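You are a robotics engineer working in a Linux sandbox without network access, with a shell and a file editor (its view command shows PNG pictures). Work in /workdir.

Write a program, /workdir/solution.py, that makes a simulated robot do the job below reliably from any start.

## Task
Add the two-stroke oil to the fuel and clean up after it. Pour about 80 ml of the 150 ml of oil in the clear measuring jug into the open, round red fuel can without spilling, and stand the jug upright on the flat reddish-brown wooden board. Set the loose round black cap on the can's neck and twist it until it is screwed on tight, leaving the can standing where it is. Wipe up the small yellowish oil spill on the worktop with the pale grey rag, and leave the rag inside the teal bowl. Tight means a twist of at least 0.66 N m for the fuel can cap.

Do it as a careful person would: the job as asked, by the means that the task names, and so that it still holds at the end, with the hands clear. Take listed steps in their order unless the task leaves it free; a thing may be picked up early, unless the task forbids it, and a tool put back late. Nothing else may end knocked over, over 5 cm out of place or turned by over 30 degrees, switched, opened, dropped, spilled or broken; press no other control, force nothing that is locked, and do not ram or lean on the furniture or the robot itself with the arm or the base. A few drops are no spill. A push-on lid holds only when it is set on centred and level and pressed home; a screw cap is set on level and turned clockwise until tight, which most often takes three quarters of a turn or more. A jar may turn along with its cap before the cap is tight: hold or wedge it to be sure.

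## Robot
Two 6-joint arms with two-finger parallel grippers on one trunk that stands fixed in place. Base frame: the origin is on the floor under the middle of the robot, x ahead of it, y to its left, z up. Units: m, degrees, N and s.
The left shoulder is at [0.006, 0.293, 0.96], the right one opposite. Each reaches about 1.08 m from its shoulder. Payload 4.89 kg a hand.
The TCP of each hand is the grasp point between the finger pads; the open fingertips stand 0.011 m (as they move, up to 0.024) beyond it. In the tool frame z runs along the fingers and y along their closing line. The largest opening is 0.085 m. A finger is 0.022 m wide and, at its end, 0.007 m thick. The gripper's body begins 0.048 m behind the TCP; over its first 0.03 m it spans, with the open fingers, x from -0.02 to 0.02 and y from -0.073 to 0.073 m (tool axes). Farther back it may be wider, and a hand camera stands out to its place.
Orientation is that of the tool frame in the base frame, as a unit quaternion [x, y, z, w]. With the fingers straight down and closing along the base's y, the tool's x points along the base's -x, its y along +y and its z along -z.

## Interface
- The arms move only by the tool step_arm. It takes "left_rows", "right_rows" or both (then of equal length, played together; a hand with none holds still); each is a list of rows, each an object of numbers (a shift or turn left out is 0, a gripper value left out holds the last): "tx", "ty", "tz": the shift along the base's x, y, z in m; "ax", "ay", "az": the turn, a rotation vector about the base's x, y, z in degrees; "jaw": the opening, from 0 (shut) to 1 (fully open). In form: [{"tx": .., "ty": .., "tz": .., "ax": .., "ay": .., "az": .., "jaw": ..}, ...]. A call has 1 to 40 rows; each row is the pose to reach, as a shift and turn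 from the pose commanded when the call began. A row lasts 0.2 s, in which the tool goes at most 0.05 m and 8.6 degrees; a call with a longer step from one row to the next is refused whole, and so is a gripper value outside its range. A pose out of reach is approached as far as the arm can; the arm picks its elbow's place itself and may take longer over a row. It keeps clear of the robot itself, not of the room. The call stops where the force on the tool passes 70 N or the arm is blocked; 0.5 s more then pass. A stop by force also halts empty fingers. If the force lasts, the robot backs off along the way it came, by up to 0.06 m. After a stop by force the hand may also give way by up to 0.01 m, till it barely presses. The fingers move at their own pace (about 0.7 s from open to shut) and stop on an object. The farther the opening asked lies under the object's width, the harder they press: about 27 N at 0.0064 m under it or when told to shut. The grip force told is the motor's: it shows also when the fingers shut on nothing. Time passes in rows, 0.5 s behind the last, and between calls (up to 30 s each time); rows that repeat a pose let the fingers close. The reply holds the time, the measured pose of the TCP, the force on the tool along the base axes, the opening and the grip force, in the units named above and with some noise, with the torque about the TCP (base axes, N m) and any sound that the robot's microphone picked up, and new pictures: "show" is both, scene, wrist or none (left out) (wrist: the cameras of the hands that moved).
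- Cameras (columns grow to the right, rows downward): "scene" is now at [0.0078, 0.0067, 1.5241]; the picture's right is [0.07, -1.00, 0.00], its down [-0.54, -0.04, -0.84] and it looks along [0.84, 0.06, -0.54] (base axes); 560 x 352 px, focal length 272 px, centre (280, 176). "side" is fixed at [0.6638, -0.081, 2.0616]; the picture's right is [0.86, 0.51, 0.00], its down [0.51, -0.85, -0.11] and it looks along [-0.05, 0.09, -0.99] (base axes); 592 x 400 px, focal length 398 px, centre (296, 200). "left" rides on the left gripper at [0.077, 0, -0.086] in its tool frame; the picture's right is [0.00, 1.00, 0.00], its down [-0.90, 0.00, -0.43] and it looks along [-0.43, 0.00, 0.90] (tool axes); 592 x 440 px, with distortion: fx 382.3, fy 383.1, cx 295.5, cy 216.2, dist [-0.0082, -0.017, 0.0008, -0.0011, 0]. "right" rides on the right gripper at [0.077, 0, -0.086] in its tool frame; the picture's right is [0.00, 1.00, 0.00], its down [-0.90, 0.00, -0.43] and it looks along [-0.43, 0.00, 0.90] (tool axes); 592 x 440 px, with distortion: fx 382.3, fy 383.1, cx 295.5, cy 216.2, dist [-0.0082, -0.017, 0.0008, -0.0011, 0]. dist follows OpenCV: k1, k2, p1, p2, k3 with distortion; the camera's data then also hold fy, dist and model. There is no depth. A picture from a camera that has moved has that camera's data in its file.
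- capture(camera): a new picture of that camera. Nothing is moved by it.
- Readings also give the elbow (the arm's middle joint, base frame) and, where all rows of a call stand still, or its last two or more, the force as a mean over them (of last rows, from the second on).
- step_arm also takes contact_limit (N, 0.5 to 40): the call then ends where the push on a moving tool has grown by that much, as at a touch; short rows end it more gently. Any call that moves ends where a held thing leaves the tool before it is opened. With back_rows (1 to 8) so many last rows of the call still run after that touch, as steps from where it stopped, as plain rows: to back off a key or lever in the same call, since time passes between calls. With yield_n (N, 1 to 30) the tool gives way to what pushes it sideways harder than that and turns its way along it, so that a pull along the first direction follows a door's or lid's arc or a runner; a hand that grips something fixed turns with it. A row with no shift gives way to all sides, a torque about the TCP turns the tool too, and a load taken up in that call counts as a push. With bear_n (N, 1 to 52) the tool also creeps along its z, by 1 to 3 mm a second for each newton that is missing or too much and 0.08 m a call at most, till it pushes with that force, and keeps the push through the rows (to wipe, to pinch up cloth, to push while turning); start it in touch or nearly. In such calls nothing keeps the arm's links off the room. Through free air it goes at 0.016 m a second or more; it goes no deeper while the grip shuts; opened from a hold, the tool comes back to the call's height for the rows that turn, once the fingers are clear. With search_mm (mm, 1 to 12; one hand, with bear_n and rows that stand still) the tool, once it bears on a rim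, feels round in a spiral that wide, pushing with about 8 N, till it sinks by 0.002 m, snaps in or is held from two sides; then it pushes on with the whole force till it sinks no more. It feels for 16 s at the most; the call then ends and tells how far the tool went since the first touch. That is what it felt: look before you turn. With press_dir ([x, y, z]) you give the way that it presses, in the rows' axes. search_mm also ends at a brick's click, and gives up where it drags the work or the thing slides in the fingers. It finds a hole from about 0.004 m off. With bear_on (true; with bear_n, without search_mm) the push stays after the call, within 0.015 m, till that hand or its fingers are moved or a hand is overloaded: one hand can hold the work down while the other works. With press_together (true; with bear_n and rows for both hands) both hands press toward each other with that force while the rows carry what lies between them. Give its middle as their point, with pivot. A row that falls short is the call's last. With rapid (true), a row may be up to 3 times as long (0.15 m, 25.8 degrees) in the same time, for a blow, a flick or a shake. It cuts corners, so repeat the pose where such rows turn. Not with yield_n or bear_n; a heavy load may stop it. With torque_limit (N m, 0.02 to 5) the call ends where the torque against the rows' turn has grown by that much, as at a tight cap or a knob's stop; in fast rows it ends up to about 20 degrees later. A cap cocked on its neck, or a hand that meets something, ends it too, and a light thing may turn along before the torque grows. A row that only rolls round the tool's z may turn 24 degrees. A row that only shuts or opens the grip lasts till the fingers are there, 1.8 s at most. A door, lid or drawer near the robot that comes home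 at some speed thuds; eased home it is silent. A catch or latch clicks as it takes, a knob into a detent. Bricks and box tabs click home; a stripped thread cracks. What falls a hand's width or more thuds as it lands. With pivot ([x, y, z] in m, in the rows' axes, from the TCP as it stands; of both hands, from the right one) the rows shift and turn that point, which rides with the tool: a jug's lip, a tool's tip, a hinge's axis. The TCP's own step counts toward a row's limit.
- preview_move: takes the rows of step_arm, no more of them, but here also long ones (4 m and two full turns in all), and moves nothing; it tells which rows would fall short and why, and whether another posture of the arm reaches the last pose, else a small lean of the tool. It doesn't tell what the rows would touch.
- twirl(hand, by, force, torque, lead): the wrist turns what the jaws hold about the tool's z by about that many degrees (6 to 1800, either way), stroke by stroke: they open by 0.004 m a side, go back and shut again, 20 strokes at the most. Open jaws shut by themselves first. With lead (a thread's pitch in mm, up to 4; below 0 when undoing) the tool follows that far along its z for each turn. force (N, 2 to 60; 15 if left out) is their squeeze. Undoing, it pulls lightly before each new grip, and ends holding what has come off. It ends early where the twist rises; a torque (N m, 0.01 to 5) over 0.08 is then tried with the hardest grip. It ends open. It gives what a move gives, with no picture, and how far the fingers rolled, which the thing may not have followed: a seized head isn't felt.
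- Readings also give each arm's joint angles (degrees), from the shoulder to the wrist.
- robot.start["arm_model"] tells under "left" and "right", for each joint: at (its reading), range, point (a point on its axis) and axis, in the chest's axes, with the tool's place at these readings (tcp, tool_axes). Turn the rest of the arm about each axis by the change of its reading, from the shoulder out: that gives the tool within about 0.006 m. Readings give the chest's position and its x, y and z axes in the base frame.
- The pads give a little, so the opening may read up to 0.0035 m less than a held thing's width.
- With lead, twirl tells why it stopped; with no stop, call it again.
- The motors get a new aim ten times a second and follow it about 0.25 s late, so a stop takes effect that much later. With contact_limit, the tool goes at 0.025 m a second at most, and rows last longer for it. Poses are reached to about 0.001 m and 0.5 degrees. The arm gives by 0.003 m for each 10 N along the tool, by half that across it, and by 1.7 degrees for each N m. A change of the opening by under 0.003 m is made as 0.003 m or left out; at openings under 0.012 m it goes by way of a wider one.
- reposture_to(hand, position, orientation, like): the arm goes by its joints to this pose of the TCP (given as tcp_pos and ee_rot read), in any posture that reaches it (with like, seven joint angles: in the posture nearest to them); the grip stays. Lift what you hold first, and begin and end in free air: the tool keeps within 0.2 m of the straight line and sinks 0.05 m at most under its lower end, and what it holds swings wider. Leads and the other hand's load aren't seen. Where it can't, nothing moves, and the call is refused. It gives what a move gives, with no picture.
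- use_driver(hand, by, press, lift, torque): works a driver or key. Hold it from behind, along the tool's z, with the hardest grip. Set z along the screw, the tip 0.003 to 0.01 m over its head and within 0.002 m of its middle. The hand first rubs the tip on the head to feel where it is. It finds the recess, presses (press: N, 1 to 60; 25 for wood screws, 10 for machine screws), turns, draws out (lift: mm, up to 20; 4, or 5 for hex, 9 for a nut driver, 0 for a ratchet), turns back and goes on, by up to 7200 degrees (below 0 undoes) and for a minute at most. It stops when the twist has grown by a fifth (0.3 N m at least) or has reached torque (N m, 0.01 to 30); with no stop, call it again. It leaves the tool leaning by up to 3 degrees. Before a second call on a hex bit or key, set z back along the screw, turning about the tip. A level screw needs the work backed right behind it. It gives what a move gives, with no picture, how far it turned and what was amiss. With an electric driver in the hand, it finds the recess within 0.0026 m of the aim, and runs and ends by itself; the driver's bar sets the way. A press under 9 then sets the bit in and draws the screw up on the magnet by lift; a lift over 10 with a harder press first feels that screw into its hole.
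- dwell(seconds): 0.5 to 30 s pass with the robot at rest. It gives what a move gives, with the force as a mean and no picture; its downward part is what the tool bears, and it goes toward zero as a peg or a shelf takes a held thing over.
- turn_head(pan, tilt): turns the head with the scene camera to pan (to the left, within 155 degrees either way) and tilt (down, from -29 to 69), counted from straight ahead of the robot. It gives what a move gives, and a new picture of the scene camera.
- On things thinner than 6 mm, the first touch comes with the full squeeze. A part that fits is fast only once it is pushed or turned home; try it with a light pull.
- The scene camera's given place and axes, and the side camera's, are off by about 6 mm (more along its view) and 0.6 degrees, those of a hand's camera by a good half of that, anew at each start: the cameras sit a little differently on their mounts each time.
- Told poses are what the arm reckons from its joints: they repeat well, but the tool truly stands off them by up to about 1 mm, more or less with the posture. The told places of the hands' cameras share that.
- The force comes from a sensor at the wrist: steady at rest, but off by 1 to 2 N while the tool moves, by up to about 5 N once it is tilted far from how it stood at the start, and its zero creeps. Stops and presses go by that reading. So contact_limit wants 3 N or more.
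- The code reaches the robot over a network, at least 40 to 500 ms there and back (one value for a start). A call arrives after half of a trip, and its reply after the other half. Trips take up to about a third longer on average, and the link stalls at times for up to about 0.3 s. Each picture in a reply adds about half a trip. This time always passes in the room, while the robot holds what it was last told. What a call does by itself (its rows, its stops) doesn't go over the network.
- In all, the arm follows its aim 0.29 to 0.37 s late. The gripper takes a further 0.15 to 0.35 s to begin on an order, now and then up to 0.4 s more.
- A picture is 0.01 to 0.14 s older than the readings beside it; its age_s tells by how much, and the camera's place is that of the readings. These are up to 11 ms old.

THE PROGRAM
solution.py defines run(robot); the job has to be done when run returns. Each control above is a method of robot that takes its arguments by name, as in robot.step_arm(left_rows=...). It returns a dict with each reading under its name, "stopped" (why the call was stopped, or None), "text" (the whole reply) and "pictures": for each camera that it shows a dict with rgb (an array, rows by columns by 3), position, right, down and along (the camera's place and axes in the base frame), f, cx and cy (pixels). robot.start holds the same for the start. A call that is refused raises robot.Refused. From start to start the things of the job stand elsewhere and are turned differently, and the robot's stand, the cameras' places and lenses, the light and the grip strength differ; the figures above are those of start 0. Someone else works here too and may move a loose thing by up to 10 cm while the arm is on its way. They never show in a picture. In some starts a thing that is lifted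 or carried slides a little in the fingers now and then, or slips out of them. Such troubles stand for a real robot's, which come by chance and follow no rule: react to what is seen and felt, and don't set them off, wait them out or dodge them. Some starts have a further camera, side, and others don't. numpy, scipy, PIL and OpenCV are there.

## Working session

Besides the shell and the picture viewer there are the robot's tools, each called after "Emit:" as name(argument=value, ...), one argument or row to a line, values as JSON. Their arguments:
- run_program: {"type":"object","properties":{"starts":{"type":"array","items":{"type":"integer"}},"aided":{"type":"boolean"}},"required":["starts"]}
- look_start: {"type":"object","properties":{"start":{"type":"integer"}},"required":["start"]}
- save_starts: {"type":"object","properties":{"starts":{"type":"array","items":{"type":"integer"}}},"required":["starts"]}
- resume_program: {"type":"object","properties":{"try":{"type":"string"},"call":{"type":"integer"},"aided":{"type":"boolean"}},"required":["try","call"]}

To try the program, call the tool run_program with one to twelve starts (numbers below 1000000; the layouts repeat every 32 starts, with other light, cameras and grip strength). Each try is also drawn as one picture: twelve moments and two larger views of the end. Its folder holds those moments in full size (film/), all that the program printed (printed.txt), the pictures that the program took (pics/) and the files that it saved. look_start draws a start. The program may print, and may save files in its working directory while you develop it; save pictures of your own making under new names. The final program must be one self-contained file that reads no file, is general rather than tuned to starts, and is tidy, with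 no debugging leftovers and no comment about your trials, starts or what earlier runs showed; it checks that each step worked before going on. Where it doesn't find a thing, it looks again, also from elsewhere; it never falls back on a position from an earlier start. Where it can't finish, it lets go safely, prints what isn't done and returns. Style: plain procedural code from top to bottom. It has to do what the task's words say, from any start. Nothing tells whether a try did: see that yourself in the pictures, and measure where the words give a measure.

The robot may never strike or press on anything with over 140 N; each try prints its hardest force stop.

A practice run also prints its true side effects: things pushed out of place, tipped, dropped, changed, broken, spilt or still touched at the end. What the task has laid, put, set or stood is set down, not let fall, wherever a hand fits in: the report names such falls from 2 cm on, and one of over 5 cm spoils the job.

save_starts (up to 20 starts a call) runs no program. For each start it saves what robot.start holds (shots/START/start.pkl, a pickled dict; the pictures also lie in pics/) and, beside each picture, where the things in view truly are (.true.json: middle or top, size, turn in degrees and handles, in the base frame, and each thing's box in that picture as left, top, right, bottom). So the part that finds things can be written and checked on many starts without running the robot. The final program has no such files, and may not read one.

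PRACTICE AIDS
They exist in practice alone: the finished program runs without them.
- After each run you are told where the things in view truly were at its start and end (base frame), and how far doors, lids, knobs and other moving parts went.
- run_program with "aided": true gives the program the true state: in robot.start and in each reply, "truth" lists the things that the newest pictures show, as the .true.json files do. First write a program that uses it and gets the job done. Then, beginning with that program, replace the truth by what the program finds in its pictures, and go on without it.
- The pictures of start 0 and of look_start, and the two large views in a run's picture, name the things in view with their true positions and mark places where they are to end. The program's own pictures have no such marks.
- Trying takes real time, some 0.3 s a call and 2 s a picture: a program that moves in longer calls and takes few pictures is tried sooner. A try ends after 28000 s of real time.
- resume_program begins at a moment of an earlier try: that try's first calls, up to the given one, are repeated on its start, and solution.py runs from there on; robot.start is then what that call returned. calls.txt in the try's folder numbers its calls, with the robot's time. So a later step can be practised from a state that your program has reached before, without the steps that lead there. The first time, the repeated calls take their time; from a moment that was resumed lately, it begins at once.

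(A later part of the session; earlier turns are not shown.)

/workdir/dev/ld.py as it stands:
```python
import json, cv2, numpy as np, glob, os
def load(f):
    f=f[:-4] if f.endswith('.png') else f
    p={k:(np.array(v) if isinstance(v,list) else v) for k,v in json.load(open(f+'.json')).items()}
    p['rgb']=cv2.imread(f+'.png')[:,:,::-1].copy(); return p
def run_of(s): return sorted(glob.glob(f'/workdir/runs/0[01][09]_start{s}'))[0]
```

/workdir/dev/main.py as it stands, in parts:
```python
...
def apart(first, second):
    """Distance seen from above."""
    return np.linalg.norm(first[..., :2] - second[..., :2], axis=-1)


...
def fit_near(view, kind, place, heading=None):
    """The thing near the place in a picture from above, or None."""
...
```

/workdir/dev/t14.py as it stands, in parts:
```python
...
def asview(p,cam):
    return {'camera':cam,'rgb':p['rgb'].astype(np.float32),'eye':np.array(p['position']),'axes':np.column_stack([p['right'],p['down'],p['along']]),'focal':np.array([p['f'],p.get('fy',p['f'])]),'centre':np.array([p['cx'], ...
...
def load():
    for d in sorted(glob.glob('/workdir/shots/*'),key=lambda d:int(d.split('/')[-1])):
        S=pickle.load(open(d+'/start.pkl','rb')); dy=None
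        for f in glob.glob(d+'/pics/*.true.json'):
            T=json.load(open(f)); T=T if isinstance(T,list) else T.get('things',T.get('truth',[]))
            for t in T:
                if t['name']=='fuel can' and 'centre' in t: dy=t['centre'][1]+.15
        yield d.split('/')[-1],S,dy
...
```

View /workdir/dev/m1.png

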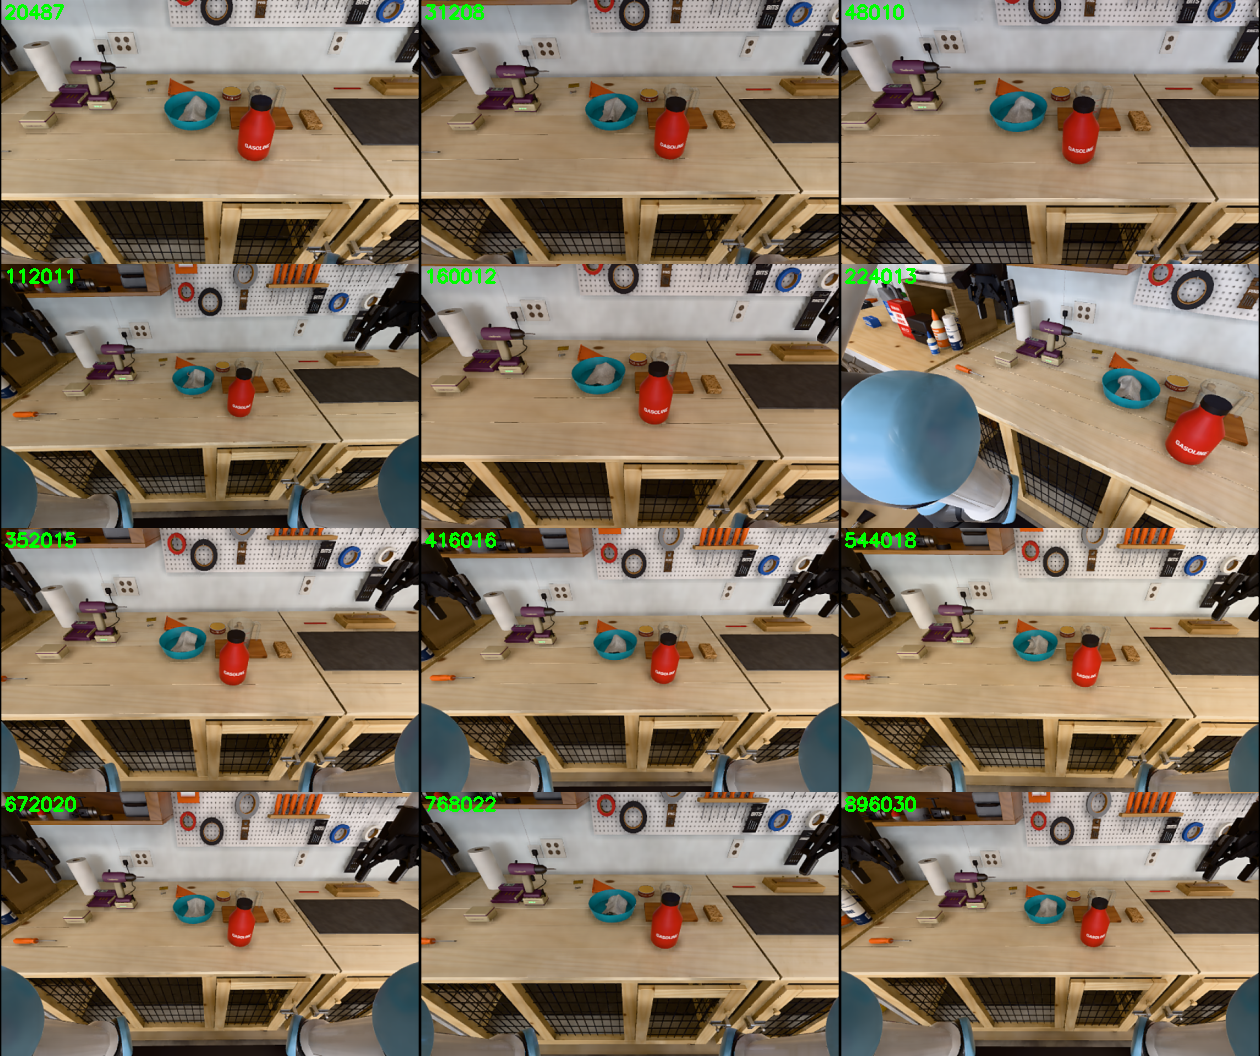

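View /workdir/dev/m2.png

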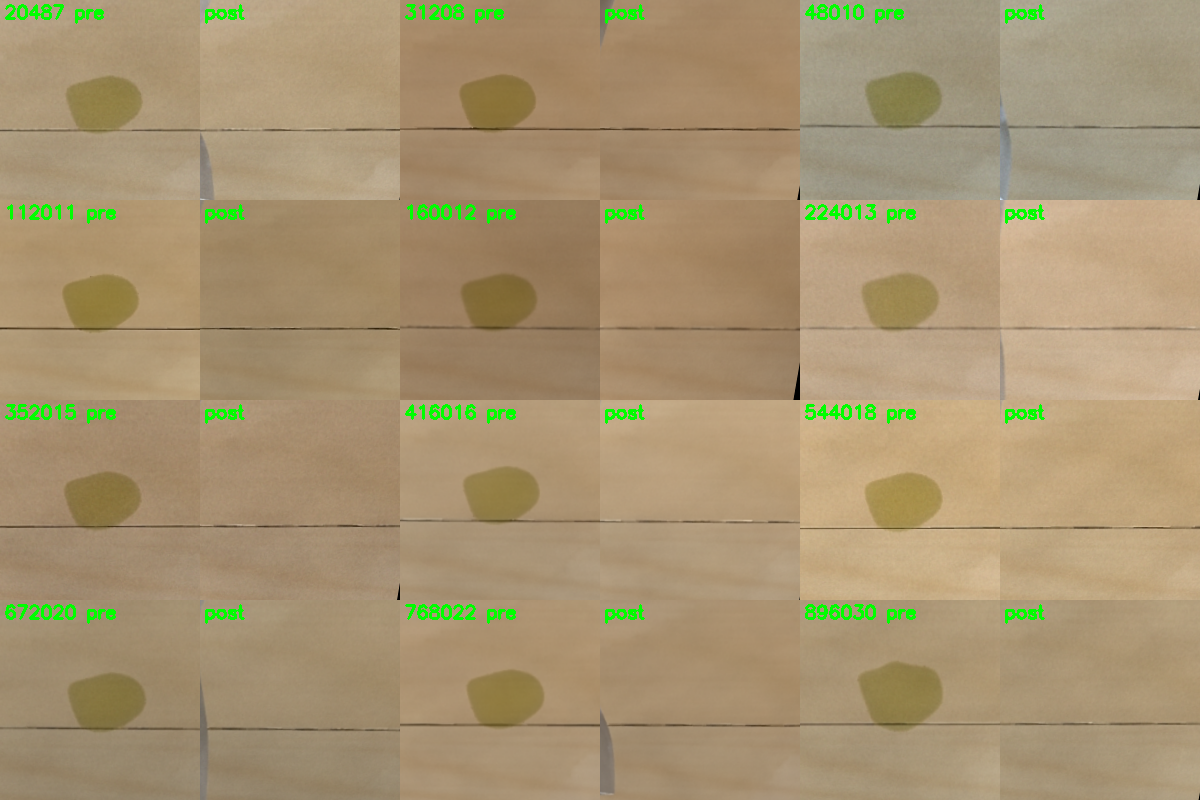

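View /workdir/dev/m3.png

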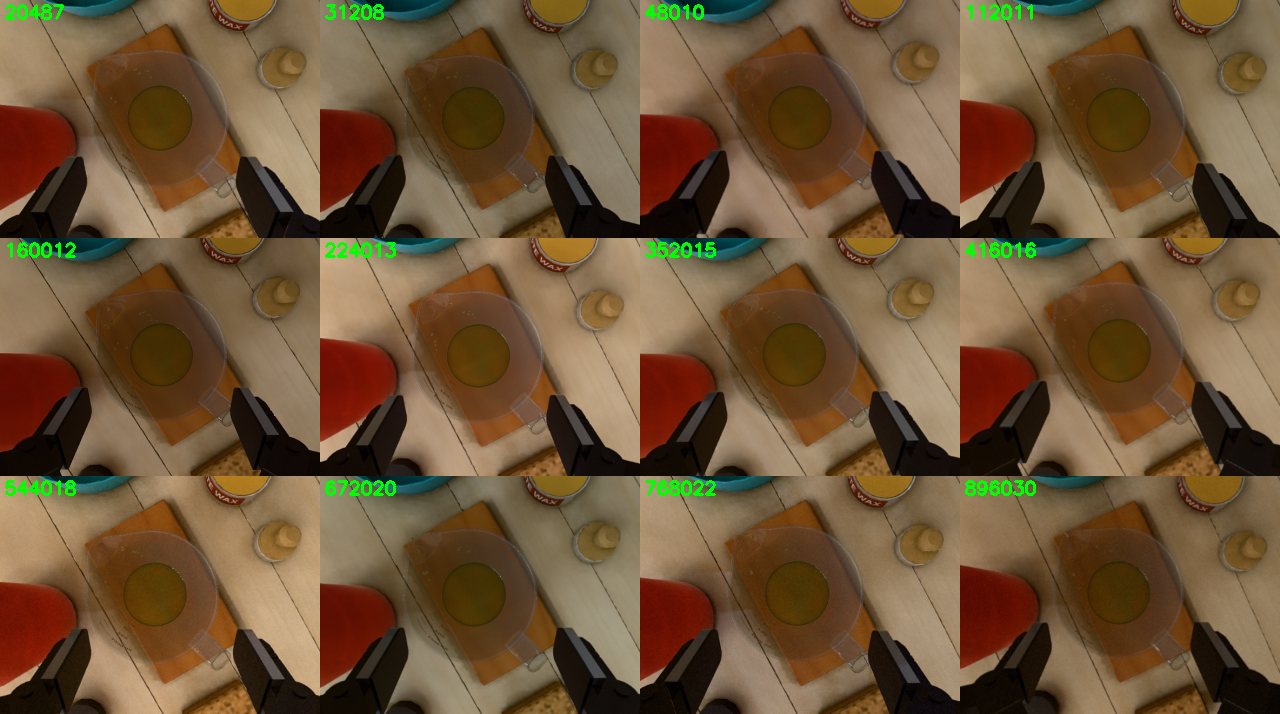

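```bash
cd /workdir/dev; cat > slip33.py <<'EOF'
import glob,numpy as np
from main import *
from ld import load
from t14 import asview
DY={'48010':.05,'160012':.05,'352015':.05,'896030':-.05}
for d in sorted(glob.glob('/workdir/runs/033_*'),key=lambda d:int(d.split('start')[-1])):
    s=d.split('start')[-1]; foot=np.array([.54,.07+DY.get(s,0),.97]); out=[]
    for f in sorted(glob.glob(d+'/pics/*_left.png')):
        v=asview(load(f),'left')
        if apart(v['eye'],foot)<0.012 and abs(v['eye'][2]-1.30)<0.012:
            j=fit_near(v,'jug',foot,np.pi/2)
            out.append(f[-12:-9]+(': none' if j is None else ': lean %.1f off %.0fmm'%(np.degrees(np.hypot(*j[4:6])),1e3*apart(j,foot))))
    print(s,' | '.join(out))
EOF
python slip33.py; cmp main.py ../solution.py && echo final-is-tested-version; grep -n "open(\|import os\|pickle\|truth" ../solution.py
```

```text
20487 058: lean 0.4 off 5mm | 075: lean 0.4 off 6mm
31208 060: lean 0.5 off 2mm | 077: lean 1.9 off 7mm | 080: lean 0.5 off 3mm
48010 058: lean 0.8 off 3mm | 062: lean 0.3 off 3mm | 079: lean 0.6 off 3mm
112011 058: lean 0.1 off 5mm | 075: lean 0.3 off 3mm
160012 058: lean 0.6 off 1mm | 076: lean 0.1 off 2mm
224013 097: lean 0.2 off 1mm | 111: lean 0.3 off 2mm
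352015 060: lean 0.7 off 3mm | 078: lean 0.4 off 7mm | 081: lean 1.9 off 4mm | 085: lean 0.5 off 4mm
416016 058: lean 0.5 off 5mm | 075: lean 1.0 off 2mm | 078: lean 1.9 off 2mm | 082: lean 0.2 off 4mm
544018 060: lean 0.5 off 4mm | 078: lean 3.4 off 5mm | 081: lean 0.4 off 3mm
672020 059: lean 0.7 off 7mm | 076: lean 0.4 off 6mm
768022 060: lean 0.6 off 5mm | 077: lean 0.7 off 5mm
896030 058: lean 0.3 off 3mm | 075: lean 0.8 off 3mm | 078: lean 0.5 off 4mm
final-is-tested-version
```

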